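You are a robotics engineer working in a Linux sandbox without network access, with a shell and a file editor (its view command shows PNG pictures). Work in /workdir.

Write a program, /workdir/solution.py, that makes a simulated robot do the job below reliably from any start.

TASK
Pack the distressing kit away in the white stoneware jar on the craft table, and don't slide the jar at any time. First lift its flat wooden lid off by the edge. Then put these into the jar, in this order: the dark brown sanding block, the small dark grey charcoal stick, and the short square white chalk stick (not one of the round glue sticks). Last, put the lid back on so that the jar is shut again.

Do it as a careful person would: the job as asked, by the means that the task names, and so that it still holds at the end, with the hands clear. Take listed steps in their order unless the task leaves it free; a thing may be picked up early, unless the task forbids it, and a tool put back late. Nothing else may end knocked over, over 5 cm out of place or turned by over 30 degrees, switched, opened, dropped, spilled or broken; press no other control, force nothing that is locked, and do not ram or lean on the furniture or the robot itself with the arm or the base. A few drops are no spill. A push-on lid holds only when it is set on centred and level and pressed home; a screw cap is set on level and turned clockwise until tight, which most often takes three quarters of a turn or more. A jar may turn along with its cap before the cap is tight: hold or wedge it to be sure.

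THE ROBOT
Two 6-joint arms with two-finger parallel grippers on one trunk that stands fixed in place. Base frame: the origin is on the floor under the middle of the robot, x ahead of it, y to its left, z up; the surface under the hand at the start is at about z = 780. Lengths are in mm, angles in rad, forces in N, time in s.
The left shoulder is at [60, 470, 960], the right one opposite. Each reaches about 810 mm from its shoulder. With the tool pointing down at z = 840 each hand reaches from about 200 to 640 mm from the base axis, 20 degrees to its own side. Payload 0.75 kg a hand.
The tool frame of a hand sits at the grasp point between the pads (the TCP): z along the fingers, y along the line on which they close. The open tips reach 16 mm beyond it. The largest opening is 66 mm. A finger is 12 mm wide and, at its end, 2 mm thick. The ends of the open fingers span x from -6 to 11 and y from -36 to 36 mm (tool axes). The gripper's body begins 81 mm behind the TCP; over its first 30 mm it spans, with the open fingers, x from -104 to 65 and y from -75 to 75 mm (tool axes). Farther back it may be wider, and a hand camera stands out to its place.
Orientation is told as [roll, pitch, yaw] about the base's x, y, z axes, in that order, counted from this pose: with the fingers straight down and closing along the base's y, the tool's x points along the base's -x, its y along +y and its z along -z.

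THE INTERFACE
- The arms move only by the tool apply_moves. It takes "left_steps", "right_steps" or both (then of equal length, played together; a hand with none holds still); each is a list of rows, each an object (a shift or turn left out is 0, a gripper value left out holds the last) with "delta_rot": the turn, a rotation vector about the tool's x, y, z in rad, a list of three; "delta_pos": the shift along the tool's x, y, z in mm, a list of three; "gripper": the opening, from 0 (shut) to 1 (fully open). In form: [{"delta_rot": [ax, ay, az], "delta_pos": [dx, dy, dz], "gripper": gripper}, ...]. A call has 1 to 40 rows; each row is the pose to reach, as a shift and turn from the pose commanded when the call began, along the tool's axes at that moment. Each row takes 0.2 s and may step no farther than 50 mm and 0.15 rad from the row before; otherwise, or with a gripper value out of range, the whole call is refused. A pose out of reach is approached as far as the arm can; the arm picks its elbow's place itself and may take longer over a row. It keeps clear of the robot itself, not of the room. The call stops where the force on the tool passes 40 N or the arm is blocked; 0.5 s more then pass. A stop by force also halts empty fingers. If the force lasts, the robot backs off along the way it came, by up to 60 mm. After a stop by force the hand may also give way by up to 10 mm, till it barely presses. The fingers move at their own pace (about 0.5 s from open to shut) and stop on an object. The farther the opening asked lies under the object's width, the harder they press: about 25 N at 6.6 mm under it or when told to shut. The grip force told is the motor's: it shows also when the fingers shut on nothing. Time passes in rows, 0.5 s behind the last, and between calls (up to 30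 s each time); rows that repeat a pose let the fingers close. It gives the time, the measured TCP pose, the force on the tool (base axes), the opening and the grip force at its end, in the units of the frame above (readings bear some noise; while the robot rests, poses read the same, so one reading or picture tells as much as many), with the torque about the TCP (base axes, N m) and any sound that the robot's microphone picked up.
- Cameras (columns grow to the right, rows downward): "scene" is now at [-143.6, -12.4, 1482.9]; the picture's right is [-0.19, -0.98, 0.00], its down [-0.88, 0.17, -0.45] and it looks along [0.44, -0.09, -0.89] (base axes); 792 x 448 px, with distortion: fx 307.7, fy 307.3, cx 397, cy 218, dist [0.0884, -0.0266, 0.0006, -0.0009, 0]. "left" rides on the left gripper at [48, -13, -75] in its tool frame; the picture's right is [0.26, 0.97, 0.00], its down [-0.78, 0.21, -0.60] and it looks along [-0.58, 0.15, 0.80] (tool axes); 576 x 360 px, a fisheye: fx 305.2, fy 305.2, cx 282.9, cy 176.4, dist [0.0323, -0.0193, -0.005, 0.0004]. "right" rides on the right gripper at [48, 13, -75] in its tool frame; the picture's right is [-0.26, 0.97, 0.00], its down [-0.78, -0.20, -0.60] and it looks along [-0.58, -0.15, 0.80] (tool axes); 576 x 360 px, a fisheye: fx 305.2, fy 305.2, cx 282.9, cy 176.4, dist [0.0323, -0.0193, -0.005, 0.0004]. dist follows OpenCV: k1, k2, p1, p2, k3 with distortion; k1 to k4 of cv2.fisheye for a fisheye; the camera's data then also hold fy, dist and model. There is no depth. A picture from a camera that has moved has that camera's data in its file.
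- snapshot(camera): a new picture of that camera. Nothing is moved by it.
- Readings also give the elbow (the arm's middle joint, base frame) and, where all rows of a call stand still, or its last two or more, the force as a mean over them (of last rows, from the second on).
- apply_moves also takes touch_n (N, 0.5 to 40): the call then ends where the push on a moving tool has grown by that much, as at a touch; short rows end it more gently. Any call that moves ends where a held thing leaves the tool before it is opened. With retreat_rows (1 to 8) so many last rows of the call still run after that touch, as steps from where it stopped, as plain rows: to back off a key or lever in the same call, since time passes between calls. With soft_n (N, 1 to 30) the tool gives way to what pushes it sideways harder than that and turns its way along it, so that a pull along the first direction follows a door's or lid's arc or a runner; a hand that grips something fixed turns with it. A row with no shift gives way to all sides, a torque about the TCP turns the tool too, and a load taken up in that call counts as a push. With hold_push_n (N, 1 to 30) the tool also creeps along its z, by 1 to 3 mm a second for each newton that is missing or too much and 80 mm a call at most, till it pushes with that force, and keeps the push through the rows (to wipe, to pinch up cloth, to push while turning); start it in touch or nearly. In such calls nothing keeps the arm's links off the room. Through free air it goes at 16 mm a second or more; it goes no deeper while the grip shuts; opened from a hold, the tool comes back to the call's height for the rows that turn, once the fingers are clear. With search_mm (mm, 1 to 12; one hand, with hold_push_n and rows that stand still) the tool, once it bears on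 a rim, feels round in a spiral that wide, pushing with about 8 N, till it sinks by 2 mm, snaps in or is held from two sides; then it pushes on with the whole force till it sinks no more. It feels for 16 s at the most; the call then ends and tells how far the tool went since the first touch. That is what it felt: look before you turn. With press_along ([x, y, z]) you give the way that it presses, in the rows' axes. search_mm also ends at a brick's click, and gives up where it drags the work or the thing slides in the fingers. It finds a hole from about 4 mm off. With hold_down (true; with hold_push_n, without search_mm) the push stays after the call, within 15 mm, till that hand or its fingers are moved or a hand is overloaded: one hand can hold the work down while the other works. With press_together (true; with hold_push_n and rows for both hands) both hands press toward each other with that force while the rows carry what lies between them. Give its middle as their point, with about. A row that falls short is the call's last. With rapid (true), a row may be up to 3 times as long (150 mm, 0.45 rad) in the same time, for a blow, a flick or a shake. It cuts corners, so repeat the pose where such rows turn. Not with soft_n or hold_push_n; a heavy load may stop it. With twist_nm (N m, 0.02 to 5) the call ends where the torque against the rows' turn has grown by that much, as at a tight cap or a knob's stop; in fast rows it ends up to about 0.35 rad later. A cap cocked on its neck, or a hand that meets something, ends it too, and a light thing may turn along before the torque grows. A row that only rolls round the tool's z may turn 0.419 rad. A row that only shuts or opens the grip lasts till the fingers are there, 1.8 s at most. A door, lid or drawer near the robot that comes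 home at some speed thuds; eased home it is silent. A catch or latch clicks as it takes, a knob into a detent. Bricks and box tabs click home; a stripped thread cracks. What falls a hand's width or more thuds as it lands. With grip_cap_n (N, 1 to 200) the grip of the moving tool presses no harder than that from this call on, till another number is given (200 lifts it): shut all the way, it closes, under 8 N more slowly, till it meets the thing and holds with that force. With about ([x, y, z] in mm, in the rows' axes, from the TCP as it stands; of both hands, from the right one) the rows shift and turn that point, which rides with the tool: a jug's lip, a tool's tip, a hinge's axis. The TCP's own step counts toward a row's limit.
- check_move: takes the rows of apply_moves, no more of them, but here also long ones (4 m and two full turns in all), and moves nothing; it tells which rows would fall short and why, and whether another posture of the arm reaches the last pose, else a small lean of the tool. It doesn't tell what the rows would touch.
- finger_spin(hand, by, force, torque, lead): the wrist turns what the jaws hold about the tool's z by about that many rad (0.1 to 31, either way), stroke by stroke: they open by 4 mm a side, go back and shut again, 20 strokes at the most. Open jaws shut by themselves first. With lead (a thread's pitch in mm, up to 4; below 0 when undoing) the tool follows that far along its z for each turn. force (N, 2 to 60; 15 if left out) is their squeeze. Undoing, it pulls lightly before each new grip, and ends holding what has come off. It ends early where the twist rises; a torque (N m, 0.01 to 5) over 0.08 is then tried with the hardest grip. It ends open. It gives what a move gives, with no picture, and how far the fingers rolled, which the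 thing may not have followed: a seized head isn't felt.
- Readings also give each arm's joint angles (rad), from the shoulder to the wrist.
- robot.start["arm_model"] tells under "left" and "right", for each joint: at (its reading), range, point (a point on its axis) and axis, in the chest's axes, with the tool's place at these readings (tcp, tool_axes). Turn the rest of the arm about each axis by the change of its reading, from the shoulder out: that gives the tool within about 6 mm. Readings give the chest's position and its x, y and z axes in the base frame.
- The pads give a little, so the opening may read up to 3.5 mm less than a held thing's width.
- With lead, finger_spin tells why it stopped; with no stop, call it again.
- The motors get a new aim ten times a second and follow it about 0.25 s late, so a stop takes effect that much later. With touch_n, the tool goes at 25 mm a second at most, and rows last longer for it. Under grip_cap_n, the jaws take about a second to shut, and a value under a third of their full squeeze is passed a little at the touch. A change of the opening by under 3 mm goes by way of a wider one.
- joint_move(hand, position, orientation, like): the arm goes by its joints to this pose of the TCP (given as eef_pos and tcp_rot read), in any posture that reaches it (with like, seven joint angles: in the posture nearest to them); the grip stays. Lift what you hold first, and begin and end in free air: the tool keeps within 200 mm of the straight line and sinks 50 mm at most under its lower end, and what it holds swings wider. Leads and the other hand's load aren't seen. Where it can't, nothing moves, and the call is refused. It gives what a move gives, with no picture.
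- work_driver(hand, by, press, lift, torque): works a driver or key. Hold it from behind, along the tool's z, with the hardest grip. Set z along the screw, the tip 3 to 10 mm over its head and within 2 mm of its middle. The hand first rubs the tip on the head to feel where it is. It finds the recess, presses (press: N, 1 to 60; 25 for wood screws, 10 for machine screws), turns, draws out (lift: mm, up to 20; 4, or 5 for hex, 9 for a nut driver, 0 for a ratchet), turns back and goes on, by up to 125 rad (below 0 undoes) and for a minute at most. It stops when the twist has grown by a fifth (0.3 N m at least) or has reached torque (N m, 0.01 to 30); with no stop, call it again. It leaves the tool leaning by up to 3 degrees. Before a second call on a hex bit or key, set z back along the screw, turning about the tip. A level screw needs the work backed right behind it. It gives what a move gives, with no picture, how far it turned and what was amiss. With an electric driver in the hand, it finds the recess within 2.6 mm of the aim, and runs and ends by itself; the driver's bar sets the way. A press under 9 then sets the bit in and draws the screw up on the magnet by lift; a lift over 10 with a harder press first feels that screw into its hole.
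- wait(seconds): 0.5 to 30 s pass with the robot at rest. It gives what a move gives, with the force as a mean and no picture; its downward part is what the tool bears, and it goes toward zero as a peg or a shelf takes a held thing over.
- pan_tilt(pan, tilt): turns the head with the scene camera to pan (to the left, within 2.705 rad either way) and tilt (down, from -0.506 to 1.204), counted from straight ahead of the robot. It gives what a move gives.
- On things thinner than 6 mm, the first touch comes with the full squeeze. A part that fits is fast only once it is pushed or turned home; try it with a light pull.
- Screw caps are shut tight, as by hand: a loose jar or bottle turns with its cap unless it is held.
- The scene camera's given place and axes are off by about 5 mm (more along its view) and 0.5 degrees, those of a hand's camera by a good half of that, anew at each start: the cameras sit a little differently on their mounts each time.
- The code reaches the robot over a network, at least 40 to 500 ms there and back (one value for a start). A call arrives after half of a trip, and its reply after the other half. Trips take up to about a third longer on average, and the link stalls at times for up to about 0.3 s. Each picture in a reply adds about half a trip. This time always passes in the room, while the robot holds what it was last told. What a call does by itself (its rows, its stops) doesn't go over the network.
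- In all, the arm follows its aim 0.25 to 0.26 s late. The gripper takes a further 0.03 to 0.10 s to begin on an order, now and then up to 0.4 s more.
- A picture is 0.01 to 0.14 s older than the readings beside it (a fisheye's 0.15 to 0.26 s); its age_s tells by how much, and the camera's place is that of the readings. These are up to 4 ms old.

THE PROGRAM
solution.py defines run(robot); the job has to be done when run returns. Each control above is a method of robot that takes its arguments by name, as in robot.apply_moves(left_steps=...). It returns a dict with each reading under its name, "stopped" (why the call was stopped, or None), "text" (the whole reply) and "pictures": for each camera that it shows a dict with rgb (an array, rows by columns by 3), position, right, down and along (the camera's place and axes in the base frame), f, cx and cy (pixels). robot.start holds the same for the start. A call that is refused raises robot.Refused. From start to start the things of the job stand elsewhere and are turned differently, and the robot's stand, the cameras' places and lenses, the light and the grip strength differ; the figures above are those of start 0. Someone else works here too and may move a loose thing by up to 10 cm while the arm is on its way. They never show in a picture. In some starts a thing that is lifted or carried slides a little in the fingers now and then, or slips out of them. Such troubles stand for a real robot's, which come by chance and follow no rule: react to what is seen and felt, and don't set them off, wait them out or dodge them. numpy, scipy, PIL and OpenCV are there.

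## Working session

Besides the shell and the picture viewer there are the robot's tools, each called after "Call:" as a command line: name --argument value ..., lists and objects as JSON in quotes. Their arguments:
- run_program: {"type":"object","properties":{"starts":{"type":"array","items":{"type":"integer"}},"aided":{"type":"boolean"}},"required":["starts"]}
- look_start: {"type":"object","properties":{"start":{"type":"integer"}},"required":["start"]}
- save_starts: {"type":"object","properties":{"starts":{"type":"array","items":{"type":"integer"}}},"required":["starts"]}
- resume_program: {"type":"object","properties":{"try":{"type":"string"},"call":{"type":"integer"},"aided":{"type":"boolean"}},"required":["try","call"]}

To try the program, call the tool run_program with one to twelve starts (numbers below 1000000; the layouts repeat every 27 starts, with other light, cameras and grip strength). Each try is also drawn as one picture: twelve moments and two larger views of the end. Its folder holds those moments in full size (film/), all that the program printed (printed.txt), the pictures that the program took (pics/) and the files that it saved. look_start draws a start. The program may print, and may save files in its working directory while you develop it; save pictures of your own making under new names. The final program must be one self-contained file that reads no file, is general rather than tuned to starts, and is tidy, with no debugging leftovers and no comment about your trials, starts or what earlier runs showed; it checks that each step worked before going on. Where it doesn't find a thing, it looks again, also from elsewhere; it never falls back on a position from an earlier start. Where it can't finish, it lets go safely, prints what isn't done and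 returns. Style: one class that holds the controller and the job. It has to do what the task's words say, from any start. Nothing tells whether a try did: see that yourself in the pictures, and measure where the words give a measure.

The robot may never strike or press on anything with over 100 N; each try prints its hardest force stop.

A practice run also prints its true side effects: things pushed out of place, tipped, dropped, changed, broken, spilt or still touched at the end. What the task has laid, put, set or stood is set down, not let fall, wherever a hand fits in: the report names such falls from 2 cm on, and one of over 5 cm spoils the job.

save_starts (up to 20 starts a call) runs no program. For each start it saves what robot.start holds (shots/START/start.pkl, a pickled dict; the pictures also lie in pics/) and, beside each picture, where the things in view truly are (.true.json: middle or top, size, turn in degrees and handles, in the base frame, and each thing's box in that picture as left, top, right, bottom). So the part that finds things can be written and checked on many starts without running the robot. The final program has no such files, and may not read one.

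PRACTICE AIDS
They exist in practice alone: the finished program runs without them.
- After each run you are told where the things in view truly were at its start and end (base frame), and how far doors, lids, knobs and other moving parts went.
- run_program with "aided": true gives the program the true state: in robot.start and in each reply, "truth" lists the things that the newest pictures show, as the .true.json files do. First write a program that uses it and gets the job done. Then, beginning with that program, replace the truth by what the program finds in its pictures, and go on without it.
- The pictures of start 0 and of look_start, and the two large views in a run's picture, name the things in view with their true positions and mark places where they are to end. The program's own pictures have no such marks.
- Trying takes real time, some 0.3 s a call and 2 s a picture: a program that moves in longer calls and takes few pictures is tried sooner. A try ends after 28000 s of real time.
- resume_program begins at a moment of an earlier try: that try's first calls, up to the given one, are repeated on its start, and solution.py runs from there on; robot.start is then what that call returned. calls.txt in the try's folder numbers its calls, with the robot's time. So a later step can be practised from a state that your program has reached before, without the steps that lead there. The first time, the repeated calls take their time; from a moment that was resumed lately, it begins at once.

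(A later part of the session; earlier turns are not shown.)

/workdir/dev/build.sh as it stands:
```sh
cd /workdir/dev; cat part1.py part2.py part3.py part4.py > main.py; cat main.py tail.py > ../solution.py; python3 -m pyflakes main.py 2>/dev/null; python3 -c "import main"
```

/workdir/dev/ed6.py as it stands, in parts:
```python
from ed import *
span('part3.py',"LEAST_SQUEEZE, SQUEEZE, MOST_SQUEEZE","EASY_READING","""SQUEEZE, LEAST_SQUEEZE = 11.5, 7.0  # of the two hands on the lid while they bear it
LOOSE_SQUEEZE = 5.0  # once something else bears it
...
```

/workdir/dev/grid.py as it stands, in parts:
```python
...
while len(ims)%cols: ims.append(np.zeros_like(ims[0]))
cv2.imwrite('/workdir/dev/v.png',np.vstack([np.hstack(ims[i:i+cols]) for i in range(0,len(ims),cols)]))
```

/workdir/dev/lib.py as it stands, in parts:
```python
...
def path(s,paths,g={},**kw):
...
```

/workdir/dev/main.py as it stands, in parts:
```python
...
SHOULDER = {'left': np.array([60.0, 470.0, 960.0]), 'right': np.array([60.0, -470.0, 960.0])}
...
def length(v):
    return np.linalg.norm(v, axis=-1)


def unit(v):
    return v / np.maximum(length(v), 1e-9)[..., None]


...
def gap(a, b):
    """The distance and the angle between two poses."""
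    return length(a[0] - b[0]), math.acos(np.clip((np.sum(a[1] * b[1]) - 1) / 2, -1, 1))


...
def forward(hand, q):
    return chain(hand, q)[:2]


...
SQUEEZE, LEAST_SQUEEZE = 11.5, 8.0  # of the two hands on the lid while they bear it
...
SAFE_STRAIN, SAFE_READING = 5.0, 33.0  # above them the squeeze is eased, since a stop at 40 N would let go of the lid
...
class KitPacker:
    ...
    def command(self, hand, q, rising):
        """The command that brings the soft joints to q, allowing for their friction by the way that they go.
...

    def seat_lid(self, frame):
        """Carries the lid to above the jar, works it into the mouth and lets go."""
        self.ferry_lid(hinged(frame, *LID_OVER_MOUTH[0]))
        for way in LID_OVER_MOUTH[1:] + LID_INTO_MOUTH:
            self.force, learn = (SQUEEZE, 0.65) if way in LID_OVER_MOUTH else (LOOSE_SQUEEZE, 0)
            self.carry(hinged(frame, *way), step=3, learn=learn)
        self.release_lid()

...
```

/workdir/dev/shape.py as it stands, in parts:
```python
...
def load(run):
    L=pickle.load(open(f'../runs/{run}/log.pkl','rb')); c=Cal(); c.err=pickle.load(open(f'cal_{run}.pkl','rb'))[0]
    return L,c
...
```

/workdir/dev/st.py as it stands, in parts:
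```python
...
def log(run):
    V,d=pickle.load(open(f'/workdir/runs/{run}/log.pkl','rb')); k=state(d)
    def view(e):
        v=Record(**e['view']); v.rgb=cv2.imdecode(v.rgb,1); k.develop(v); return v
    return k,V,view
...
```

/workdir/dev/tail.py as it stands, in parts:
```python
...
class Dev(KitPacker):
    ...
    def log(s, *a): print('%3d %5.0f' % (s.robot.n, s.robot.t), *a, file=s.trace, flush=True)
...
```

```bash
cd /workdir; diff dev/old/part3_v1.py dev/part3.py; diff dev/old/part4_v1.py dev/part4.py | head -120; for r in 049_start121 049_start148 051_start113 051_start229; do echo $r; grep -E "ferry_lid|lay_lid| sq " runs/$r/trace.txt | grep -A1 -E "ferry_lid|lay_lid" | head -18 | cut -c1-220; done
```

```text
8,10c8,10
< FIRM_SQUEEZE = 11.5  # on the lid
< LIGHT_SQUEEZE = 9.0  # while a stretched arm moves outwards, where its friction adds to the force reading
< EASY_READING = 30.0  # of force; above it the squeeze is eased, since a stop at 40 N would let go of the lid
---
> SQUEEZE, LEAST_SQUEEZE = 11.5, 8.0  # of the two hands on the lid while they bear it
> LOOSE_SQUEEZE = 5.0  # once something else bears it
> SAFE_STRAIN, SAFE_READING = 5.0, 33.0  # above them the squeeze is eased, since a stop at 40 N would let go of the lid
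97,100c97,99
<         self.force, self.share = 0.0, 1.0  # their squeeze, and how much of it the force reading allows
<         self.clearance = 0.5  # how far off the lid's edge the tips read at a touch
<         self.heights = dict.fromkeys(HANDS, 0.0)  # how far above the planned spots the tips hold the lid
<         self.seat, self.seat_clearance = np.zeros(3), 0.5  # where and how the hands found the lid on the jar
---
>         self.force = 0.0  # their squeeze
>         self.offsets = np.zeros((2, 3))  # how far from the planned spots their tips hold the lid, in its frame
>         self.seat = np.zeros(3)  # where the hands found the lid on the jar
141,143c140,144
<     def command(self, hand, q, origin):
<         """The command that brings the soft joints from origin to q."""
<         self.rising[hand] = np.where(abs(q - origin) > 4e-4, q > origin, self.rising[hand])
---
>     def command(self, hand, q, rising):
>         """The command that brings the soft joints to q, allowing for their friction by the way that they go.
> 
>         The allowance may add to the fingertips' push but never takes from it, since friction comes and goes.
>         """
146c147
<         bend = pose[1] @ self.push[hand] @ jacobian(hand, q, carried(pose, TIP))[:3] / STIFFNESS
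---
>         torques = pose[1] @ self.push[hand] @ jacobian(hand, q, carried(pose, TIP))[:3]
148c149,151
<         return q + bend - fallen - self.rising[hand] * (risen - fallen)
---
>         bend, allowance = torques / STIFFNESS, (rising - 0.5) * (fallen - risen)
>         brace = max(0, -allowance @ torques) / max(bend @ torques, 1e-9)
>         return q - (fallen + risen) / 2 + allowance + (1 + brace) * bend
159,160c162,166
<     def follow(self, paths, grip=None, learn=0.25, **options):
<         """Takes the hands along paths of joint angles, with an opening in mm. Learns a share of each joint's miss."""
---
>     def follow(self, paths, grip=None, learn=0.25, relax=False, **options):
>         """Takes the hands along paths of joint angles, with an opening in mm. Learns a share of each joint's miss.
> 
>         Friction fades at rest. With relax the allowance for it ends too, lest it act on what the hands touch.
>         """
163,165c169,174
<             path = [self.goal[hand], *path] + [path[-1]] * (count - len(path))
<             rows = [self.command(hand, q, origin) for origin, q in itertools.pairwise(path)]
<             commands.append([self.sent[hand], rows[0] - path[1] + path[0], *rows, rows[-1]])
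---
>             path, rows = [self.goal[hand], *path] + [path[-1]] * (count - len(path)), []
>             for origin, q in itertools.pairwise(path):
>                 self.rising[hand] = np.where(abs(q - origin) > 4e-4, q > origin, self.rising[hand])
>                 rows.append(self.command(hand, q, self.rising[hand]))
>             rest = [self.command(hand, path[-1], 0.5)] if relax else []
>             commands.append([self.sent[hand], rows[0] - path[1] + path[0], *rows, rows[-1], *rest])
189c198,201
<             way, miss = 2 * self.rising[hand] - 1, np.clip(self.joints(hand) - self.goal[hand], -0.01, 0.01)
---
>             miss = self.joints(hand) - self.goal[hand]
>             if self.force:  # how the hands are turned is then up to the lid between them
>                 miss = np.linalg.solve(jacobian(hand, self.goal[hand]), np.r_[self.miss(hand), 0, 0, 0])
>             way, miss = 2 * self.rising[hand] - 1, np.clip(miss, -0.01, 0.01)
514c526
<         effort = 0.06 * max(strain(hand, q, FIRM_SQUEEZE + 3) for q in postures) ** 2 + 40 * max(0, 1.45 - elbow) ** 2
---
>         effort = 0.06 * max(strain(hand, q, SQUEEZE + 3) for q in postures) ** 2 + 40 * max(0, 1.45 - elbow) ** 2
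3,5c3,14
<     def grips(self, frame, clearance):
<         return {hand: raised(lid_grip(hand, frame, self.hold.tilts[hand], clearance), self.heights[hand])
<                 for hand in HANDS}
---
>     def grips(self, frame, clearance=0):
>         poses = [lid_grip(hand, frame, self.hold.tilts[hand], clearance) for hand in HANDS]
>         return {hand: (position + frame[1] @ offset, tool)
>                 for hand, (position, tool), offset in zip(HANDS, poses, self.offsets)}
> 
>     def grip_postures(self, frame):
>         return {hand: inverse(hand, pose, self.goal[hand]) for hand, pose in self.grips(frame).items()}
> 
>     def strays(self):
>         """How far the tips of each hand read from their spots on the lid, in its frame."""
>         spots = [carried(pose, TIP) for pose in self.grips(self.frame).values()]
>         return (np.array([self.tips(hand) for hand in HANDS]) - spots) @ self.frame[1]
12,21c21,32
<     def carry(self, *frames, step, learn=0.0):
<         """Moves the lid between the hands through frames."""
<         self.frame, stops = frames[-1], [self.grips(frame, self.clearance) for frame in frames]
<         self.share = np.clip(self.share - (self.reading - EASY_READING) / 10, 0.55, 1)
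<         push = self.share * self.force * self.frame[1][:, 0]
<         self.push = {hand: MIRROR[hand] * push @ stops[-1][hand][1] for hand in HANDS}
<         self.move(*stops, step=step, learn=learn)
<         if self.force >= LIGHT_SQUEEZE and self.tip_gap() < self.clearance - 3.5:
<             self.force = 0.0
<             raise InterruptedError('the lid slipped from the hands')
---
>     def carry(self, *frames, step, learn=0.0, relax=True):
>         """Moves the lid between the hands through frames. They take over the spacing that the lid gives them."""
>         self.frame, stops = frames[-1], [self.grips(frame) for frame in frames]
>         self.push = {hand: MIRROR[hand] * self.force * self.frame[1][:, 0] @ stops[-1][hand][1] for hand in HANDS}
>         self.move(*stops, step=step, learn=learn, relax=relax)
>         if self.force >= LEAST_SQUEEZE:
>             spread = np.subtract(*self.strays()) * [0.5, 0.5, 0]
>             if spread[0] < -3.5 or self.tip_gap() < -7:
>                 self.force = 0.0
>                 raise InterruptedError('the lid slipped from the hands')
>             self.offsets += [spread, -spread]
>             self.goal.update(self.grip_postures(self.frame))
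44c55
<         self.put_down, self.clearance, self.things['lid'].sure = self.abandon_lid, 0.5, False
---
>         self.put_down, self.things['lid'].sure = self.abandon_lid, False
49,50c60
<         self.heights = {hand: self.miss(hand)[2] for hand in HANDS}
<         self.clearance, self.latched = self.tip_gap(), False
---
>         self.offsets, self.latched = self.strays(), False
56,57c66
<         for hand, pose in self.grips(raised(start, -4), self.clearance).items():
<             self.goal[hand] = inverse(hand, pose, self.goal[hand])
---
>         self.goal.update(self.grip_postures(raised(start, -4)))
59c68
<             self.force = min(FIRM_SQUEEZE, self.force + 2)
---
>             self.force = min(SQUEEZE, self.force + 2)
66c75,78
<         """Carries the lid to a frame, all the way at that frame's height and slope."""
---
>         """Carries the lid to a frame, all the way at that frame's height and slope.
> 
>         While the arms stretch outwards, their friction adds to the squeeze in the force reading.
>         """
70,73c82,89
<         if end[0][0] > start[0][0] + JAR_RADIUS:
<             self.force = LIGHT_SQUEEZE
<         for shares in ((0.125, 0.25, 0.375, 0.5), (0.625, 0.75), (0.875, 1)):
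<             self.carry(*(between(start, end, share) for share in shares), step=12)
---
>         outwards = end[0][0] > start[0][0] + JAR_RADIUS
>         for share in (0.25, 0.5, 0.75, 1):
>             frames = between(start, end, share - 0.125), between(start, end, share)
>             if outwards:
>                 strains = [strain(hand, q, SQUEEZE) for hand, q in self.grip_postures(frames[1]).items()]
>                 limit = min(SQUEEZE + SAFE_STRAIN - max(strains), self.force + SAFE_READING - self.reading)
>                 self.force = np.clip(limit, LEAST_SQUEEZE, SQUEEZE)
>             self.carry(*frames, step=12, relax=not outwards)
78c94
<             self.squeeze(min(self.force, 5), 0)
---
>             self.squeeze(min(self.force, LOOSE_SQUEEZE), 0)
81c97
<             self.heights = dict.fromkeys(HANDS, 0.0)
---
>             self.offsets = np.zeros((2, 3))
87c103
<         self.force = FIRM_SQUEEZE
---
>         self.force = SQUEEZE
96d111
<         self.clearance = self.seat_clearance
98c113
<             self.force, learn = (FIRM_SQUEEZE, 0.65) if way in LID_OVER_MOUTH else (LIGHT_SQUEEZE, 0)
---
>             self.force, learn = (SQUEEZE, 0.65) if way in LID_OVER_MOUTH else (LOOSE_SQUEEZE, 0)
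105c120
<         if self.force >= LIGHT_SQUEEZE:
---
>         if self.force >= LEAST_SQUEEZE:
130c145
<                 self.things['jar'], self.seat, self.seat_clearance = jar_under(lid), self.frame[0], self.clearance
---
>                 self.things['jar'], self.seat = jar_under(lid), self.frame[0]
049_start121
 77   193 ferry_lid/carry/move | l [444.7 179.6 937.8] miss [-2.  -0.4 -1.1] b-0.16 F20 e1.50 w66.0 | r [414.9  92.7 939.9] miss [-0.2 -0.6 -3. ] b-0.26 F20 e1.21 w65.9
 78   199 ferry_lid/carry/move | l [259.4  80.  934.1] miss [-3.9 -0.1 -4.7] b0.72 F20 e1.63 w66.0 | r [190.3  22.3 950.2] miss [-0.9 -0.   7.3] b0.15 F7 e1.81 w65.9
 79   202 ferry_lid/carry/move | l [144.3  15.7 934.9] miss [-4. -0. -4.] b0.72 F21 e1.50 w66.0 | r [ 61.7 -15.8 945.9] miss [0.1 0.  3. ] b0.93 F19 e1.67 w65.9
 80   206 lay_lid/carry/move | l [141.7  15.5 872.4] miss [-6.7 -0.3  0. ] b0.99 F14 e1.57 w66.0 | r [ 57.6 -15.8 877.8] miss [-4.  -0.   1.4] b1.05 F13 e1.72 w65.9
 81   207 lay_lid/carry/move | l [142.2  15.6 860.4] miss [-6.1 -0.2  1. ] b1.05 F12 e1.58 w66.0 | r [ 58.1 -15.9 864.9] miss [-3.5 -0.1  1.5] b1.09 F13 e1.74 w65.9
 82   209 lay_lid/carry/move | l [142.7  15.  852.8] miss [-5.7 -0.8  0.5] b1.04 F12 e1.58 w66.0 | r [ 58.7 -16.  856.1] miss [-2.9 -0.2 -0.3] b1.01 F14 e1.74 w65.9
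 83   211 lay_lid/carry/move | l [142.9  15.3 845.9] miss [-5.5 -0.5 -0.4] b0.99 F11 e1.59 w66.0 | r [ 58.6 -15.7 851.2] miss [-3.   0.1  0.8] b1.08 F13 e1.74 w65.9
 86   216 lay_lid/release_lid/move | l [160.4  20.1 844.9] miss [-5.8 -2.1 -1.4] b0.78 F16 e1.57 w66.0 | r [ 38.8 -24.6 848.1] miss [-5.  -2.3 -2.3] b0.91 F17 e1.74 w65.9
 87   218 lay_lid/release_lid/move | l [162.8  21.4 903. ] miss [-5.2 -1.6 -0.5] b-0.17 F8 e1.53 w66.0 | r [ 37.  -25.  902.7] miss [-5.  -2.  -0.8] b-0.18 F10 e1.71 w65.9
215   521 ferry_lid/carry/move | l [140.2  14.1 952. ] miss [-0.4 -0.4  1.9] b0.04 F15 e1.48 w65.9 | r [ 58.8 -16.7 937. ] miss [ 1.6 -0.8  1.1] b-0.40 F19 e1.67 w65.8
216   527 ferry_lid/carry/move | l [336.4 125.7 943.8] miss [ 1.6  4.1 -6.3] b0.83 F21 e1.61 w65.9 | r [280.   52.7 942.6] miss [0.7 0.3 6.7] b0.89 F35 e1.72 w65.8
217   531 ferry_lid/carry/move | l [448.  184.2 944.8] miss [ 0.8  2.8 -5.2] b0.89 F21 e1.47 w65.9 | r [419.   97.1 940.4] miss [ 2.2 -0.8  4.4] b0.92 F37 e1.18 w65.8
049_start148
 74   183 ferry_lid/carry/move | l [444.9 179.1 942.1] miss [-1.8 -1.3  2.7] b0.03 F17 e1.49 w65.8 | r [414.5  93.2 932.1] miss [ -0.8  -0.8 -10.3] b-0.43 F20 e1.21 w65.7
 75   189 ferry_lid/carry/move | l [261.1  81.4 933.9] miss [-2.   1.1 -5.5] b0.45 F24 e1.63 w65.8 | r [192.6  26.3 958.4] miss [ 1.2  3.6 16. ] b0.40 F9 e1.80 w65.7
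 76   193 ferry_lid/carry/move | l [144.6  14.3 942.4] miss [-3.6 -1.4  3. ] b0.86 F22 e1.50 w65.8 | r [ 59.6 -15.9 942.5] miss [-2.2 -0.2  0. ] b0.82 F19 e1.67 w65.7
 77   196 lay_lid/carry/move | l [143.2  16.7 871.1] miss [-5.1  1.  -1.9] b0.95 F15 e1.58 w65.8 | r [ 58.6 -13.4 880.8] miss [-3.2  2.3  4.9] b1.11 F14 e1.72 w65.7
 78   198 lay_lid/carry/move | l [142.7  16.7 859. ] miss [-5.5  1.  -1. ] b0.97 F13 e1.58 w65.8 | r [ 57.6 -13.6 865. ] miss [-4.2  2.2  2. ] b1.07 F16 e1.73 w65.7
 79   200 lay_lid/carry/move | l [143.8  14.9 853.1] miss [-4.4 -0.8  0.2] b0.98 F14 e1.59 w65.8 | r [ 58.3 -15.2 855.8] miss [-3.5  0.5 -0.2] b1.00 F14 e1.74 w65.7
 80   201 lay_lid/carry/move | l [144.   14.8 847.9] miss [-4.2 -0.9  1. ] b1.04 F14 e1.59 w65.8 | r [ 58.6 -15.4 850.5] miss [-3.1  0.3  0.5] b1.04 F16 e1.75 w65.7
 83   206 lay_lid/release_lid/move | l [159.6  18.3 850.1] miss [-6.5 -3.9  3.2] b0.87 F14 e1.57 w65.8 | r [ 41.1 -24.1 847.3] miss [-2.8 -1.8 -2.7] b0.92 F13 e1.74 w65.7
 84   208 lay_lid/release_lid/move | l [162.3  20.4 904.9] miss [-5.8 -2.6  1.4] b-0.08 F9 e1.52 w65.8 | r [ 38.1 -24.6 902.5] miss [-3.8 -1.6 -1. ] b-0.17 F8 e1.71 w65.7
209   499 ferry_lid/carry/move | l [143.   13.7 948.8] miss [ 0.5 -0.  -2.6] b-0.07 F15 e1.48 w66.1 | r [ 59.6 -16.8 936.1] miss [1.4 0.2 0.5] b-0.39 F17 e1.68 w66.1
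210   504 ferry_lid/carry/move | l [334.9 123.1 947.3] miss [-0.9  1.1 -4.1] b0.91 F21 e1.61 w66.1 | r [277.7  51.9 935.5] miss [-1.9 -0.1 -0.2] b0.76 F34 e1.73 w66.1
211   509 ferry_lid/carry/move | l [447.2 181.8 950. ] miss [-0.2 -0.6 -1.4] b1.04 F20 e1.47 w66.1 | r [416.7  97.3 930.6] miss [-0.  -0.8 -5. ] b0.67 F38 e1.19 w66.1
051_start113
 72   154 ferry_lid/carry/move | l [429.2 172.3 939.6] miss [-1.3 -2.5 -0.1] b-0.15 F16 e1.42 w66.0 | r [382.3  91.1 933. ] miss [-0.4 -0.9 -7.2] b-0.30 F19 e1.27 w66.0
 73   158 ferry_lid/carry/move | l [285.7 103.  940.4] miss [-0.8 -0.3  0.8] b-0.00 F23 e1.74 w66.0 | r [224.7  31.6 941.3] miss [-0.3  1.5  1.1] b-0.03 F6 e1.81 w66.0
 74   161 ferry_lid/carry/move | l [212.   66.4 942.3] miss [-2.2 -0.7  2.7] b0.10 F21 e1.81 w66.0 | r [144.8   0.6 941.5] miss [-1.8  1.   1.3] b0.01 F9 e1.93 w66.0
 75   164 ferry_lid/carry/move | l [139.2  30.  942.1] miss [-2.5 -0.8  2.5] b0.96 F23 e1.81 w66.0 | r [ 66.5 -30.7 941.1] miss [-1.9  0.   0.8] b0.81 F17 e1.96 w66.0
 76   166 lay_lid/carry/move | l [137.9  29.6 874.9] miss [-3.7 -1.2  1.7] b1.03 F14 e1.87 w66.0 | r [ 64.8 -29.7 875.7] miss [-3.6  1.   2. ] b0.97 F15 e2.04 w66.0
 77   168 lay_lid/carry/move | l [138.8  29.5 862. ] miss [-2.8 -1.3  1.9] b1.07 F13 e1.88 w66.0 | r [ 65.2 -29.6 862. ] miss [-3.2  1.2  1.3] b0.96 F12 e2.04 w66.0
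 78   169 lay_lid/carry/move | l [138.1  29.7 854. ] miss [-3.5 -1.   0.8] b1.03 F14 e1.89 w66.0 | r [ 65.5 -29.9 854.9] miss [-2.9  0.8  1.2] b0.97 F12 e2.05 w66.0
 79   170 lay_lid/carry/move | l [138.3  29.5 849.8] miss [-3.3 -1.2  2.6] b1.15 F16 e1.90 w66.0 | r [ 65.2 -29.5 850.8] miss [-3.2  1.3  3.1] b1.09 F14 e2.05 w66.0
 82   175 lay_lid/release_lid/move | l [157.   43.1 844.8] miss [ 2.2  1.3 -2.4] b-0.01 F18 e1.91 w66.0 | r [ 52.2 -43.2 846.9] miss [-2.9 -1.3 -0.8] b0.04 F15 e2.09 w66.0
 83   176 lay_lid/release_lid/move | l [157.8  44.1 900.9] miss [ 1.4  1.  -2.6] b-0.22 F10 e1.86 w66.0 | r [ 50.2 -45.5 902.5] miss [-3.4 -2.3 -1. ] b0.01 F10 e2.04 w66.0
282   586 ferry_lid/carry/move | l [135.6  28.4 954.9] miss [-0.2 -1.   3. ] b-0.04 F17 e1.79 w65.9 | r [ 64.5 -30.5 935.6] miss [-0.2 -0.2 -1.3] b-0.48 F20 e1.97 w66.0
283   590 ferry_lid/carry/move | l [282.6 103.7 950.1] miss [-1.3  0.3 -1.8] b0.89 F17 e1.74 w65.9 | r [222.7  32.4 937.4] miss [-1.7  0.1  0.5] b0.89 F26 e1.80 w66.0
284   592 ferry_lid/carry/move | l [356.5 140.7 950.4] miss [-1.2  0.7 -1.5] b0.95 F19 e1.61 w65.9 | r [303.8  64.6 937.1] miss [-0.7  0.5  0.2] b0.80 F32 e1.58 w66.0
285   595 ferry_lid/carry/move | l [430.6 176.6 949.5] miss [-0.7  0.2 -2.3] b0.89 F22 e1.41 w65.9 | r [384.5  95.4 936.3] miss [-0.4 -0.7 -0.7] b0.75 F31 e1.24 w66.0
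051_start229
 74   180 ferry_lid/carry/move | l [445.4 177.8 944. ] miss [-2.  -2.8  5. ] b-0.04 F15 e1.48 w65.8 | r [414.6  91.7 932.2] miss [ -1.1  -1.7 -11. ] b-0.44 F17 e1.21 w65.8
 75   185 ferry_lid/carry/move | l [298.1 101.6 937. ] miss [-3.   0.3 -2. ] b-0.13 F21 e1.64 w65.8 | r [234.5  36.6 948.8] miss [-0.9  0.9  5.5] b0.02 F10 e1.79 w65.8
 76   188 ferry_lid/carry/move | l [224.5  57.8 940.6] miss [-1.3 -1.4  1.6] b0.81 F20 e1.60 w65.8 | r [149.1   8.2 945.3] miss [ 1.6 -1.1  2. ] b0.87 F22 e1.80 w65.8
 77   191 ferry_lid/carry/move | l [147.4  14.6 940.7] miss [-1.2 -1.3  1.7] b0.81 F19 e1.49 w65.8 | r [ 63.4 -16.3 946.4] miss [ 2.  -0.4  3.2] b0.86 F17 e1.67 w65.8
 78   194 lay_lid/carry/move | l [144.4  15.1 872.9] miss [-4.2 -0.8  0.3] b1.01 F13 e1.57 w65.8 | r [ 59.5 -15.3 878.6] miss [-1.9  0.6  1.8] b1.08 F13 e1.73 w65.8
 79   196 lay_lid/carry/move | l [145.5  14.5 860.6] miss [-3.1 -1.3  1. ] b1.02 F13 e1.58 w65.8 | r [ 60.3 -15.6 863.9] miss [-1.1  0.2  0.2] b1.00 F12 e1.74 w65.8
 80   197 lay_lid/carry/move | l [144.7  15.  852.8] miss [-3.9 -0.9  0.2] b0.96 F10 e1.59 w65.8 | r [ 59.8 -15.4 857.7] miss [-1.6  0.5  0.9] b1.05 F13 e1.74 w65.8
 81   199 lay_lid/carry/move | l [145.3  14.5 849.7] miss [-3.3 -1.3  3.1] b1.14 F13 e1.59 w65.8 | r [ 59.9 -15.4 851.9] miss [-1.5  0.5  1.2] b1.06 F12 e1.75 w65.8
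 84   204 lay_lid/release_lid/move | l [161.4  18.8 848.8] miss [-4.8 -3.5  2.2] b0.80 F16 e1.57 w65.8 | r [ 41.3 -24.7 849.5] miss [-2.6 -2.4 -1.3] b0.89 F15 e1.74 w65.8
 85   206 lay_lid/release_lid/move | l [163.8  20.5 905.1] miss [-4.3 -2.4  1.6] b-0.18 F9 e1.52 w65.8 | r [ 39.2 -26.8 903.5] miss [-2.8 -3.8  0. ] b-0.06 F9 e1.71 w65.8
215   512 ferry_lid/carry/move | l [143.9  14.3 950.9] miss [ 0.5  0.1 -0. ] b-0.04 F15 e1.48 w65.7 | r [ 61.1 -15.7 938.2] miss [1.4 0.6 1.5] b-0.39 F17 e1.67 w66.0
216   517 ferry_lid/carry/move | l [298.2 101.4 949.1] miss [-0.2  0.5 -1.8] b0.95 F18 e1.63 w65.7 | r [234.3  36.5 937.4] miss [-1.2 -1.4  0.7] b0.85 F28 e1.79 w66.0
217   520 ferry_lid/carry/move | l [375.  142.2 950.4] miss [ 1.4 -0.  -0.5] b1.00 F19 e1.57 w65.7 | r [326.6  64.9 936.7] miss [ 0.8 -2.2 -0. ] b0.81 F32 e1.61 w66.0
218   523 ferry_lid/carry/move | l [447.9 181.8 949.9] miss [ 0.2  0.1 -1. ] b0.98 F19 e1.47 w65.7 | r [417.3  96.4 935.4] miss [ 0.1 -1.7 -1.3] b0.76 F30 e1.19 w66.0
```

```bash
cd /workdir; cat > /tmp/ow.py <<'E'
import sys,pickle,numpy as np
sys.path.insert(0,'/workdir/dev')
import main
from main import *
sys.modules['solution']=main
def model(hand,q,push):
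    tcp, tool = forward(hand, q)
    friction, push = 26.5 / q[2] * unit(tcp[:2] - SHOULDER[hand][:2]), push * unit(tool[:2, 2])
    return length(friction+push)
for run in sys.argv[1:]:
    try: v,st=pickle.load(open(f'/workdir/runs/{run}/log.pkl','rb'))
    except Exception as e: print(run,'-',e); continue
    o='';last=0
    for n,w,d in st['events']:
        if 'ferry_lid' in w and 'seat_lid' in w:
            if n!=last+1: o+='\n   '; last=n; continue
            last=n
            h=max(d,key=lambda h:model(h,d[h][2],length(d[h][6]))); x=d[h]; f=length(x[6])
            o+=' | %s sq%.1f F%.0f m%.0f'%(h[0],f,length(np.array(x[4])),model(h,x[2],f))
    print(run,o[4:].replace('\n','\n          '))
E
python3 /tmp/ow.py $(ls runs | grep -E "^0(4[5-9]|5[01]|6[167]|70)")
```

```text
045_start66 
046_start69 
047_start72  | r sq11.5 F18 m25 | r sq9.0 F25 m27
047_start75  | r sq11.5 F24 m25 | r sq9.0 F26 m26
047_start76  | r sq11.5 F25 m25 | r sq9.0 F27 m26
047_start77  | r sq11.5 F30 m25 | r sq9.0 F29 m27
047_start79  | r sq11.5 F32 m26 | r sq9.0 F36 m28
047_start80  | r sq11.5 F30 m25 | r sq9.0 F29 m27
048_start100 
             
             
048_start120 
             
             
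048_start86 
             
             
048_start90 
             
             
048_start94 
048_start96 
             
             
048_start97 
             
             
048_start98 
             
             
049_start121  | r sq11.5 F35 m26 | r sq9.0 F37 m31
049_start123  | r sq11.5 F24 m25 | r sq9.0 F26 m26
049_start127  | r sq11.5 F28 m26 | r sq9.0 F26 m29
049_start148  | r sq11.5 F34 m26 | r sq9.0 F38 m31
049_start150  | r sq11.5 F29 m25 | r sq9.0 F29 m26
049_start175  | r sq11.5 F35 m26 | r sq9.0 F38 m31
              | r sq11.5 F9 m31 | r sq11.5 F11 m31
050_start121 - [Errno 2] No such file or directory: '/workdir/runs/050_start121/log.pkl'
051_start113  | r sq9.0 F26 m23 | r sq9.0 F32 m26 | r sq7.2 F31 m29
051_start133  | r sq9.0 F27 m23 | r sq9.0 F29 m24 | r sq9.0 F31 m28
051_start136  | r sq9.0 F23 m22 | r sq9.0 F22 m24 | r sq9.0 F30 m27
051_start177  | r sq9.0 F23 m22 | r sq9.0 F25 m23 | r sq9.0 F27 m26
051_start202  | r sq9.0 F26 m23 | r sq9.0 F29 m25 | r sq9.0 F36 m31
051_start229  | r sq9.0 F28 m23 | r sq9.0 F32 m25 | r sq7.5 F30 m29
061_start1005  | l sq13.0 F14 m25 | r sq12.0 F30 m25 | r sq10.3 F28 m25 | l sq7.9 F28 m27
061_start1006  | l sq13.1 F12 m25 | r sq12.0 F30 m25 | r sq10.0 F30 m25 | r sq10.0 F33 m27
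061_start113  | r sq12.0 F34 m25 | r sq8.4 F29 m23 | r sq9.0 F31 m26 | r sq7.6 F37 m29
061_start121  | r sq10.7 F19 m23 | r sq10.9 F32 m25 | r sq8.9 F30 m25 | r sq8.2 F35 m30
066_start1003  | l sq13.0 F13 m25 | l sq12.4 F33 m25 | r sq9.2 F29 m24 | r sq9.6 F30 m26
              | l sq12.9 F11 m25 | r sq11.0 F31 m24 | r sq10.2 F31 m24 | r sq8.8 F31 m25
066_start1005  | l sq13.0 F11 m25 | r sq10.4 F30 m23 | r sq10.7 F33 m26 | l sq7.9 F27 m27
              | l sq13.0 F12 m25 | r sq10.3 F28 m23 | r sq10.7 F31 m26 | l sq7.9 F28 m27
066_start121  | r sq10.7 F20 m23 | r sq10.9 F33 m25 | r sq8.4 F27 m25 | r sq8.2 F37 m30
              | r sq10.7 F18 m23 | r sq10.9 F26 m25 | r sq10.6 F34 m27 | r sq7.0 F33 m28
066_start133  | r sq10.6 F21 m23 | r sq10.8 F29 m25 | r sq10.7 F33 m26 | r sq7.4 F34 m26
              | r sq10.6 F21 m23 | r sq10.8 F31 m25 | r sq9.5 F33 m25 | r sq7.0 F33 m26
067_start1000  | l sq11.0 F11 m23 | r sq10.5 F27 m24 | r sq9.8 F29 m25 | r sq8.8 F29 m26
067_start1005  | l sq11.6 F9 m24 | r sq9.0 F29 m22 | r sq9.6 F31 m25 | l sq7.1 F24 m27
067_start1006  | l sq11.7 F10 m24 | r sq8.9 F27 m22 | r sq10.2 F34 m25 | r sq7.0 F29 m24
067_start121  | r sq9.5 F18 m22 | r sq9.7 F28 m24 | r sq9.5 F33 m26 | r sq7.0 F34 m29
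067_start240  | r sq10.8 F27 m23 | r sq10.4 F29 m24 | r sq9.6 F30 m26 | r sq7.4 F34 m29
067_start241  | r sq9.5 F17 m22 | r sq9.7 F32 m23 | r sq7.4 F30 m23 | r sq7.4 F34 m26
070_start1005  | l sq11.5 F9 m24 | r sq11.5 F32 m24 | r sq11.5 F32 m26 | r sq10.3 F34 m29
070_start248  | r sq11.5 F31 m24 | r sq11.5 F34 m26 | r sq10.9 F41 m28 | r sq8.0 F38 m30
070_start256 
```

```bash
cd /workdir/dev; cp part3.py old/part3_v3.py; cp part4.py old/part4_v3.py; cat ed.py | head -20; cat > e90.py <<'E'
import re
p=open('part3.py').read()
def sub(a,b):
    global p
    assert p.count(a)==1,a
    p=p.replace(a,b)
sub('SQUEEZE, LEAST_SQUEEZE = 11.5, 8.0','SQUEEZE, LEAST_SQUEEZE = 11.5, 7.0')
sub('SAFE_STRAIN, SAFE_READING = 5.0, 33.0','SAFE_STRAIN, SAFE_READING = 4.0, 31.0')
sub('def command(self, hand, q, rising):','def command(self, hand, q, rising, under_way=False):')
sub("""The allowance may add to the fingertips' push but never takes from it, since friction comes and goes.""",
    """Until the arm is well under way its friction is not to be counted on, so the allowance must spare the push.""")
sub("brace = max(0, -allowance @ torques) / max(bend @ torques, 1e-9)","brace = (0.2 if under_way else 1) * max(0, -allowance @ torques) / max(bend @ torques, 1e-9)")
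sub("""                rows.append(self.command(hand, q, self.rising[hand]))
""","""                under_way = gap(forward(hand, path[0]), forward(hand, q))[0] > 15
                rows.append(self.command(hand, q, self.rising[hand], under_way))
""")
open('part3.py','w').write(p)
E
python3 e90.py; sh build.sh; cat x6.py; cat main.py tail.py x6.py > ../solution.py
```

```text
def sub(f, *pairs):
    s=open(f).read()
    for a,b in pairs:
        assert s.count(a)==1,(f,s.count(a),a)
        s=s.replace(a,b)
    open(f,'w').write(s)
def span(f,a,b,new):
    s=open(f).read(); i=s.index(a); j=s.index(b,i) if b else len(s)
    open(f,'w').write(s[:i]+new+s[j:])

class Y(Dev):
    def jar(s, w):
        t = truth_of(s.robot.last, 'stoneware jar')
        if t:
            p = np.array(t['centre'][:2] + [t['yaw']], float)
            if getattr(s, 'was', None) is not None: s.out.append('%s %.0f,%.0f,%.0f' % (w, *(p - s.was)))
            s.was = p
    def lift_lid(s):
        on = s.frame[0][2] > 890; s.carried = []
        if on: s.jar('take')
        super().lift_lid()
        if on: s.jar('lift')
    def release_lid(s):
        z = [c[3] for c in s.carried[:-1] if c[1] >= 7 and c[3] is not None]
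        if z: s.out.append('[slide %.0f F%.0f]' % (min(z) - z[0], max(c[2] for c in s.carried)))
        super().release_lid()
    def press_lid(s, f):
        if f == 8: s.jar('seat z%.0f' % s.seen['lid']['centre'][2])
        super().press_lid(f); s.jar('press')
def run(robot):
    k = Y(Spy(robot)); k.out = []
    try:
        k.attempt(k.prepare); k.jar('')
        for i in range(CYCLES):
            k.attempt(k.open_jar); k.attempt(k.shut_jar); k.withdraw(); print(' | '.join(k.out)); k.out = []
    finally: k.dump()
CYCLES = 2
```

Call:
run_program --starts '[256,248,240,1005]' --aided true

```text
start 256: the program ran to its end; ended at 1024 s after 461 calls; force stops 2, the hardest at 40 N; side effects: none; picture: runs/071_start256/film.png
truly, at the start (base frame, mm): stoneware jar middle [430.0, 140.0, 841.0], turned -90.0 degrees; sanding block middle [393.0, 34.0, 792.0], turned -10.0 degrees; charcoal stick middle [598.0, -47.0, 783.0], turned -174.0 degrees; square chalk stick middle [304.0, 134.0, 785.0], turned -44.0 degrees; lid middle [430.0, 140.0, 906.0], turned -90.0 degrees; dried paint chip middle [308.0, 262.0, 781.0], turned -90.0 degrees; red wooden star middle [488.0, 276.0, 783.0], turned -65.0 degrees; stained wooden star middle [468.0, 345.0, 783.0], turned -90.0 degrees; sandpaper middle [462.0, -55.0, 781.0]; burlap strip middle [430.0, 450.0, 781.0]; wicker basket with handle middle [397.0, -326.0, 857.0], turned -73.0 degrees; cream wooden star middle [547.0, 332.0, 783.0], turned -40.0 degrees; plastic wrapper middle [552.0, 147.0, 781.0]; old brown brush middle [561.0, 87.0, 784.0], turned 2.0 degrees; lime lid middle [672.0, -69.0, 914.0], turned -90.0 degrees; gingham ribbon middle [430.0, 540.0, 780.0]
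truly, at the end (base frame, mm): stoneware jar middle [434.0, 140.0, 841.0], turned -87.0 degrees; sanding block middle [393.0, 34.0, 792.0], turned -10.0 degrees; charcoal stick middle [598.0, -47.0, 783.0], turned -174.0 degrees; square chalk stick middle [304.0, 134.0, 785.0], turned -44.0 degrees; wicker basket with handle middle [397.0, -326.0, 857.0], turned -73.0 degrees; glue gun switch middle [324.0, -552.0, 812.0], slid to 0.0 (shut 0.0, open 7.0); dried paint chip middle [308.0, 262.0, 781.0], turned -90.0 degrees; burlap strip middle [430.0, 450.0, 781.0]; lid middle [434.0, 140.0, 906.0], turned -86.0 degrees; glue gun trigger middle [368.0, -586.0, 796.0], slid to -0.0 (shut 0.0, open 11.0); stained wooden star middle [468.0, 345.0, 783.0], turned -90.0 degrees; glue gun middle [379.0, -592.0, 796.0], turned -90.0 degrees; gingham ribbon middle [430.0, 540.0, 780.0]; red wooden star middle [488.0, 276.0, 783.0], turned -65.0 degrees; loaded glue stick middle [268.0, -669.0, 797.0], slid to 0.0 (shut 0.0, open 90.0); cream wooden star middle [547.0, 332.0, 783.0], turned -40.0 degrees
truly, parts that move: glue gun trigger slides from 0 (shut) to 11 (open) mm: -0 at the start, -0 to -0 on the way, -0 at the end; loaded glue stick slides from 0 (shut) to 90 (open) mm: 0 at the start, 0 to 0 on the way, 0 at the end; glue gun switch slides from 0 (shut) to 7 (open) mm: 0 at the start, 0 to 0 on the way, 0 at the end; mister button slides from 0 (shut) to 4 (open) mm: -0 at the start, -0 to -0 on the way, -0 at the end
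    60 heard: pop
   STOP 122 stopped in row 4 (right hand): the force on the tool passed its limit at 40 N (the readings are from after the stop); the commanded pose is now the measured one
Trying again: a move was cut short (stopped in row 4 (right hand): the force on the tool passed its limit at 40 N (the readings are from after the stop); the commanded pose is now the measured one).
   STOP 206 stopped in row 4 (right hand): the force on the tool passed its limit at 40 N (the readings are from after the stop); the commanded pose is now the measured one
Trying again: a move was cut short (stopped in row 4 (right hand): the force on the tool passed its limit at 40 N (the readings are from after the stop); the commanded pose is now the measured one).
    265 heard: snap
take 0,0,0 | lift 0,0,1 | [slide -1 F29] | [slide -4 F31] | take 1,1,-1 | lift 0,0,0 | [slide -2 F30] | seat z907 0,0,0 | press 0,0,0
    289 heard: pop
Trying again: the lid slipped from the hands.
    449 heard: snap
take 0,0,0 | lift 1,0,1 | [slide -0 F31] | take 0,-1,1 | lift 1,0,0 | [slide -1 F23] | [slide -4 F35] | seat z907 1,0,1 | press 0,0,0

start 248: the program ran to its end; ended at 704 s after 349 calls; force stops 2, the hardest at 40 N; side effects: none; picture: runs/071_start248/film.png
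truly, at the start (base frame, mm): stoneware jar middle [410.0, 133.0, 841.0], turned 143.0 degrees; sanding block middle [311.0, -12.0, 792.0], turned -61.0 degrees; charcoal stick middle [524.0, 5.0, 783.0], turned 169.0 degrees; square chalk stick middle [281.0, 138.0, 785.0], turned 33.0 degrees; lid middle [410.0, 133.0, 906.0], turned 143.0 degrees; dried paint chip middle [308.0, 262.0, 781.0], turned -90.0 degrees; sandpaper middle [462.0, -55.0, 781.0]; red wooden star middle [488.0, 276.0, 783.0], turned -65.0 degrees; wicker basket with handle middle [397.0, -326.0, 857.0], turned -73.0 degrees; stained wooden star middle [468.0, 345.0, 783.0], turned -90.0 degrees; plastic wrapper middle [552.0, 147.0, 781.0]; old brown brush middle [561.0, 87.0, 784.0], turned 2.0 degrees; cream wooden star middle [547.0, 332.0, 783.0], turned -40.0 degrees; burlap strip middle [430.0, 450.0, 781.0]; lime lid middle [672.0, -69.0, 914.0], turned -90.0 degrees
truly, at the end (base frame, mm): stoneware jar middle [410.0, 133.0, 841.0], turned 146.0 degrees; sanding block middle [313.0, -25.0, 792.0], turned -62.0 degrees; charcoal stick middle [524.0, 5.0, 783.0], turned 169.0 degrees; square chalk stick middle [269.0, 259.0, 785.0], turned -53.0 degrees; wicker basket with handle middle [397.0, -326.0, 857.0], turned -73.0 degrees; glue gun switch middle [324.0, -552.0, 812.0], slid to 0.0 (shut 0.0, open 7.0); dried paint chip middle [308.0, 262.0, 781.0], turned -90.0 degrees; lid middle [410.0, 133.0, 906.0], turned 62.0 degrees; burlap strip middle [430.0, 450.0, 781.0]; glue gun trigger middle [368.0, -586.0, 796.0], slid to -0.0 (shut 0.0, open 11.0); stained wooden star middle [468.0, 345.0, 783.0], turned -90.0 degrees; glue gun middle [379.0, -592.0, 796.0], turned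 -90.0 degrees; gingham ribbon middle [430.0, 540.0, 780.0]; red wooden star middle [488.0, 276.0, 783.0], turned -65.0 degrees; loaded glue stick middle [268.0, -669.0, 797.0], slid to 0.0 (shut 0.0, open 90.0); cream wooden star middle [547.0, 332.0, 783.0], turned -40.0 degrees
truly, parts that move: glue gun trigger slides from 0 (shut) to 11 (open) mm: -0 at the start, -0 to -0 on the way, -0 at the end; loaded glue stick slides from 0 (shut) to 90 (open) mm: 0 at the start, 0 to 0 on the way, 0 at the end; glue gun switch slides from 0 (shut) to 7 (open) mm: 0 at the start, 0 to 0 on the way, 0 at the end; mister button slides from 0 (shut) to 4 (open) mm: -0 at the start, -0 to -0 on the way, -0 at the end
    60 heard: pop
    145 heard: snap
take 0,0,0 | lift 1,0,0 | [slide -2 F30] | [slide -1 F33] | seat z907 -1,0,1 | press 0,0,0
    170 heard: pop
   STOP 185 stopped in row 8 (right hand): the force on the tool passed its limit at 40 N (the readings are from after the stop); the commanded pose is now the measured one
Trying again: a move was cut short (stopped in row 8 (right hand): the force on the tool passed its limit at 40 N (the readings are from after the stop); the commanded pose is now the measured one).
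   STOP 279 stopped in row 3 (right hand): the force on the tool passed its limit at 40 N (the readings are from after the stop); the commanded pose is now the measured one
Trying again: a move was cut short (stopped in row 3 (right hand): the force on the tool passed its limit at 40 N (the readings are from after the stop); the commanded pose is now the measured one).
    338 heard: snap
take 0,0,0 | lift 1,1,0 | [slide -2 F34] | [slide -3 F36] | seat z907 -1,-1,2 | press 0,0,0

start 240: the program ran to its end; ended at 545 s after 267 calls; force stops 0; side effects: none; picture: runs/071_start240/film.png
truly, at the start (base frame, mm): stoneware jar middle [419.0, 149.0, 841.0], turned -85.0 degrees; sanding block middle [316.0, 24.0, 792.0], turned -56.0 degrees; charcoal stick middle [407.0, -36.0, 783.0], turned 0.0 degrees; square chalk stick middle [291.0, 123.0, 785.0], turned -94.0 degrees; lid middle [419.0, 149.0, 906.0], turned -85.0 degrees; dried paint chip middle [308.0, 262.0, 781.0], turned -90.0 degrees; sandpaper middle [462.0, -55.0, 781.0]; red wooden star middle [488.0, 276.0, 783.0], turned -65.0 degrees; stained wooden star middle [468.0, 345.0, 783.0], turned -90.0 degrees; wicker basket with handle middle [397.0, -326.0, 857.0], turned -73.0 degrees; burlap strip middle [430.0, 450.0, 781.0]; cream wooden star middle [547.0, 332.0, 783.0], turned -40.0 degrees; plastic wrapper middle [552.0, 147.0, 781.0]; lime lid middle [672.0, -69.0, 914.0], turned -90.0 degrees; old brown brush middle [561.0, 87.0, 784.0], turned 2.0 degrees
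truly, at the end (base frame, mm): stoneware jar middle [420.0, 147.0, 841.0], turned -85.0 degrees; sanding block middle [316.0, 24.0, 792.0], turned -56.0 degrees; square chalk stick middle [291.0, 123.0, 785.0], turned -94.0 degrees; glue gun switch middle [324.0, -552.0, 812.0], slid to 0.0 (shut 0.0, open 7.0); wicker basket with handle middle [397.0, -326.0, 857.0], turned -73.0 degrees; lid middle [420.0, 147.0, 906.0], turned -75.0 degrees; dried paint chip middle [308.0, 262.0, 781.0], turned -90.0 degrees; burlap strip middle [430.0, 450.0, 781.0]; glue gun trigger middle [368.0, -586.0, 796.0], slid to -0.0 (shut 0.0, open 11.0); stained wooden star middle [468.0, 345.0, 783.0], turned -90.0 degrees; glue gun middle [379.0, -592.0, 796.0], turned -90.0 degrees; gingham ribbon middle [430.0, 540.0, 780.0]; red wooden star middle [488.0, 276.0, 783.0], turned -65.0 degrees; loaded glue stick middle [268.0, -669.0, 797.0], slid to 0.0 (shut 0.0, open 90.0); cream wooden star middle [547.0, 332.0, 783.0], turned -40.0 degrees; heat tool switch middle [409.0, -739.0, 832.0], slid to 0.0 (shut 0.0, open 8.0)
truly, parts that move: glue gun switch slides from 0 (shut) to 7 (open) mm: 0 at the start, 0 to 0 on the way, 0 at the end; glue gun trigger slides from 0 (shut) to 11 (open) mm: -0 at the start, -0 to -0 on the way, -0 at the end; loaded glue stick slides from 0 (shut) to 90 (open) mm: 0 at the start, 0 to 0 on the way, 0 at the end; mister button slides from 0 (shut) to 4 (open) mm: -0 at the start, -0 to -0 on the way, -0 at the end; heat tool switch slides from 0 (shut) to 8 (open) mm: 0 at the start, 0 to 0 on the way, 0 at the end
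    57 heard: pop
    143 heard: snap
take 0,1,-1 | lift 1,0,1 | [slide -1 F22] | [slide -2 F31] | seat z909 1,-1,0 | press 0,0,0
    168 heard: pop
    255 heard: snap
take 0,0,0 | lift 0,0,0 | [slide -4 F23] | [slide -1 F32] | seat z907 -1,-2,0 | press 0,0,0

start 1005: the program ran to its end; ended at 550 s after 271 calls; force stops 0; side effects: none; picture: runs/071_start1005/film.png
truly, at the start (base frame, mm): stoneware jar middle [478.0, 55.0, 841.0], turned -18.0 degrees; sanding block middle [362.0, -51.0, 792.0], turned -179.0 degrees; charcoal stick middle [635.0, -79.0, 783.0], turned 63.0 degrees; square chalk stick middle [334.0, 34.0, 785.0], turned 98.0 degrees; lid middle [478.0, 55.0, 906.0], turned -18.0 degrees; dried paint chip middle [358.0, 162.0, 781.0], turned -90.0 degrees; stained wooden star middle [518.0, 245.0, 783.0], turned -90.0 degrees; red wooden star middle [538.0, 176.0, 783.0], turned -65.0 degrees; burlap strip middle [480.0, 350.0, 781.0]; sandpaper middle [512.0, -155.0, 781.0]; cream wooden star middle [597.0, 232.0, 783.0], turned -40.0 degrees; plastic wrapper middle [602.0, 47.0, 781.0]; gingham ribbon middle [480.0, 440.0, 780.0]
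truly, at the end (base frame, mm): stoneware jar middle [485.0, 55.0, 841.0], turned -12.0 degrees; sanding block middle [362.0, -51.0, 792.0], turned -179.0 degrees; charcoal stick middle [635.0, -79.0, 783.0], turned 63.0 degrees; square chalk stick middle [334.0, 34.0, 785.0], turned 98.0 degrees; wicker basket with handle middle [447.0, -426.0, 857.0], turned -73.0 degrees; burlap strip middle [480.0, 350.0, 781.0]; gingham ribbon middle [480.0, 440.0, 780.0]; dried paint chip middle [358.0, 162.0, 781.0], turned -90.0 degrees; stained wooden star middle [518.0, 245.0, 783.0], turned -90.0 degrees; glue gun trigger middle [418.0, -686.0, 796.0], slid to -0.0 (shut 0.0, open 11.0); lid middle [485.0, 55.0, 906.0], turned -7.0 degrees
truly, parts that move: glue gun trigger slides from 0 (shut) to 11 (open) mm: -0 at the start, -0 to -0 on the way, -0 at the end; glue gun switch slides from 0 (shut) to 7 (open) mm: 0 at the start, 0 to 0 on the way, 0 at the end
    59 heard: pop
    146 heard: snap
take 2,0,2 | lift 0,0,0 | [slide -2 F23] | [slide -2 F32] | seat z907 2,0,1 | press 0,0,0
    169 heard: pop
    259 heard: snap
take 0,0,0 | lift 1,0,0 | [slide -5 F23] | [slide -1 F34] | seat z907 2,0,3 | press 0,0,0
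```

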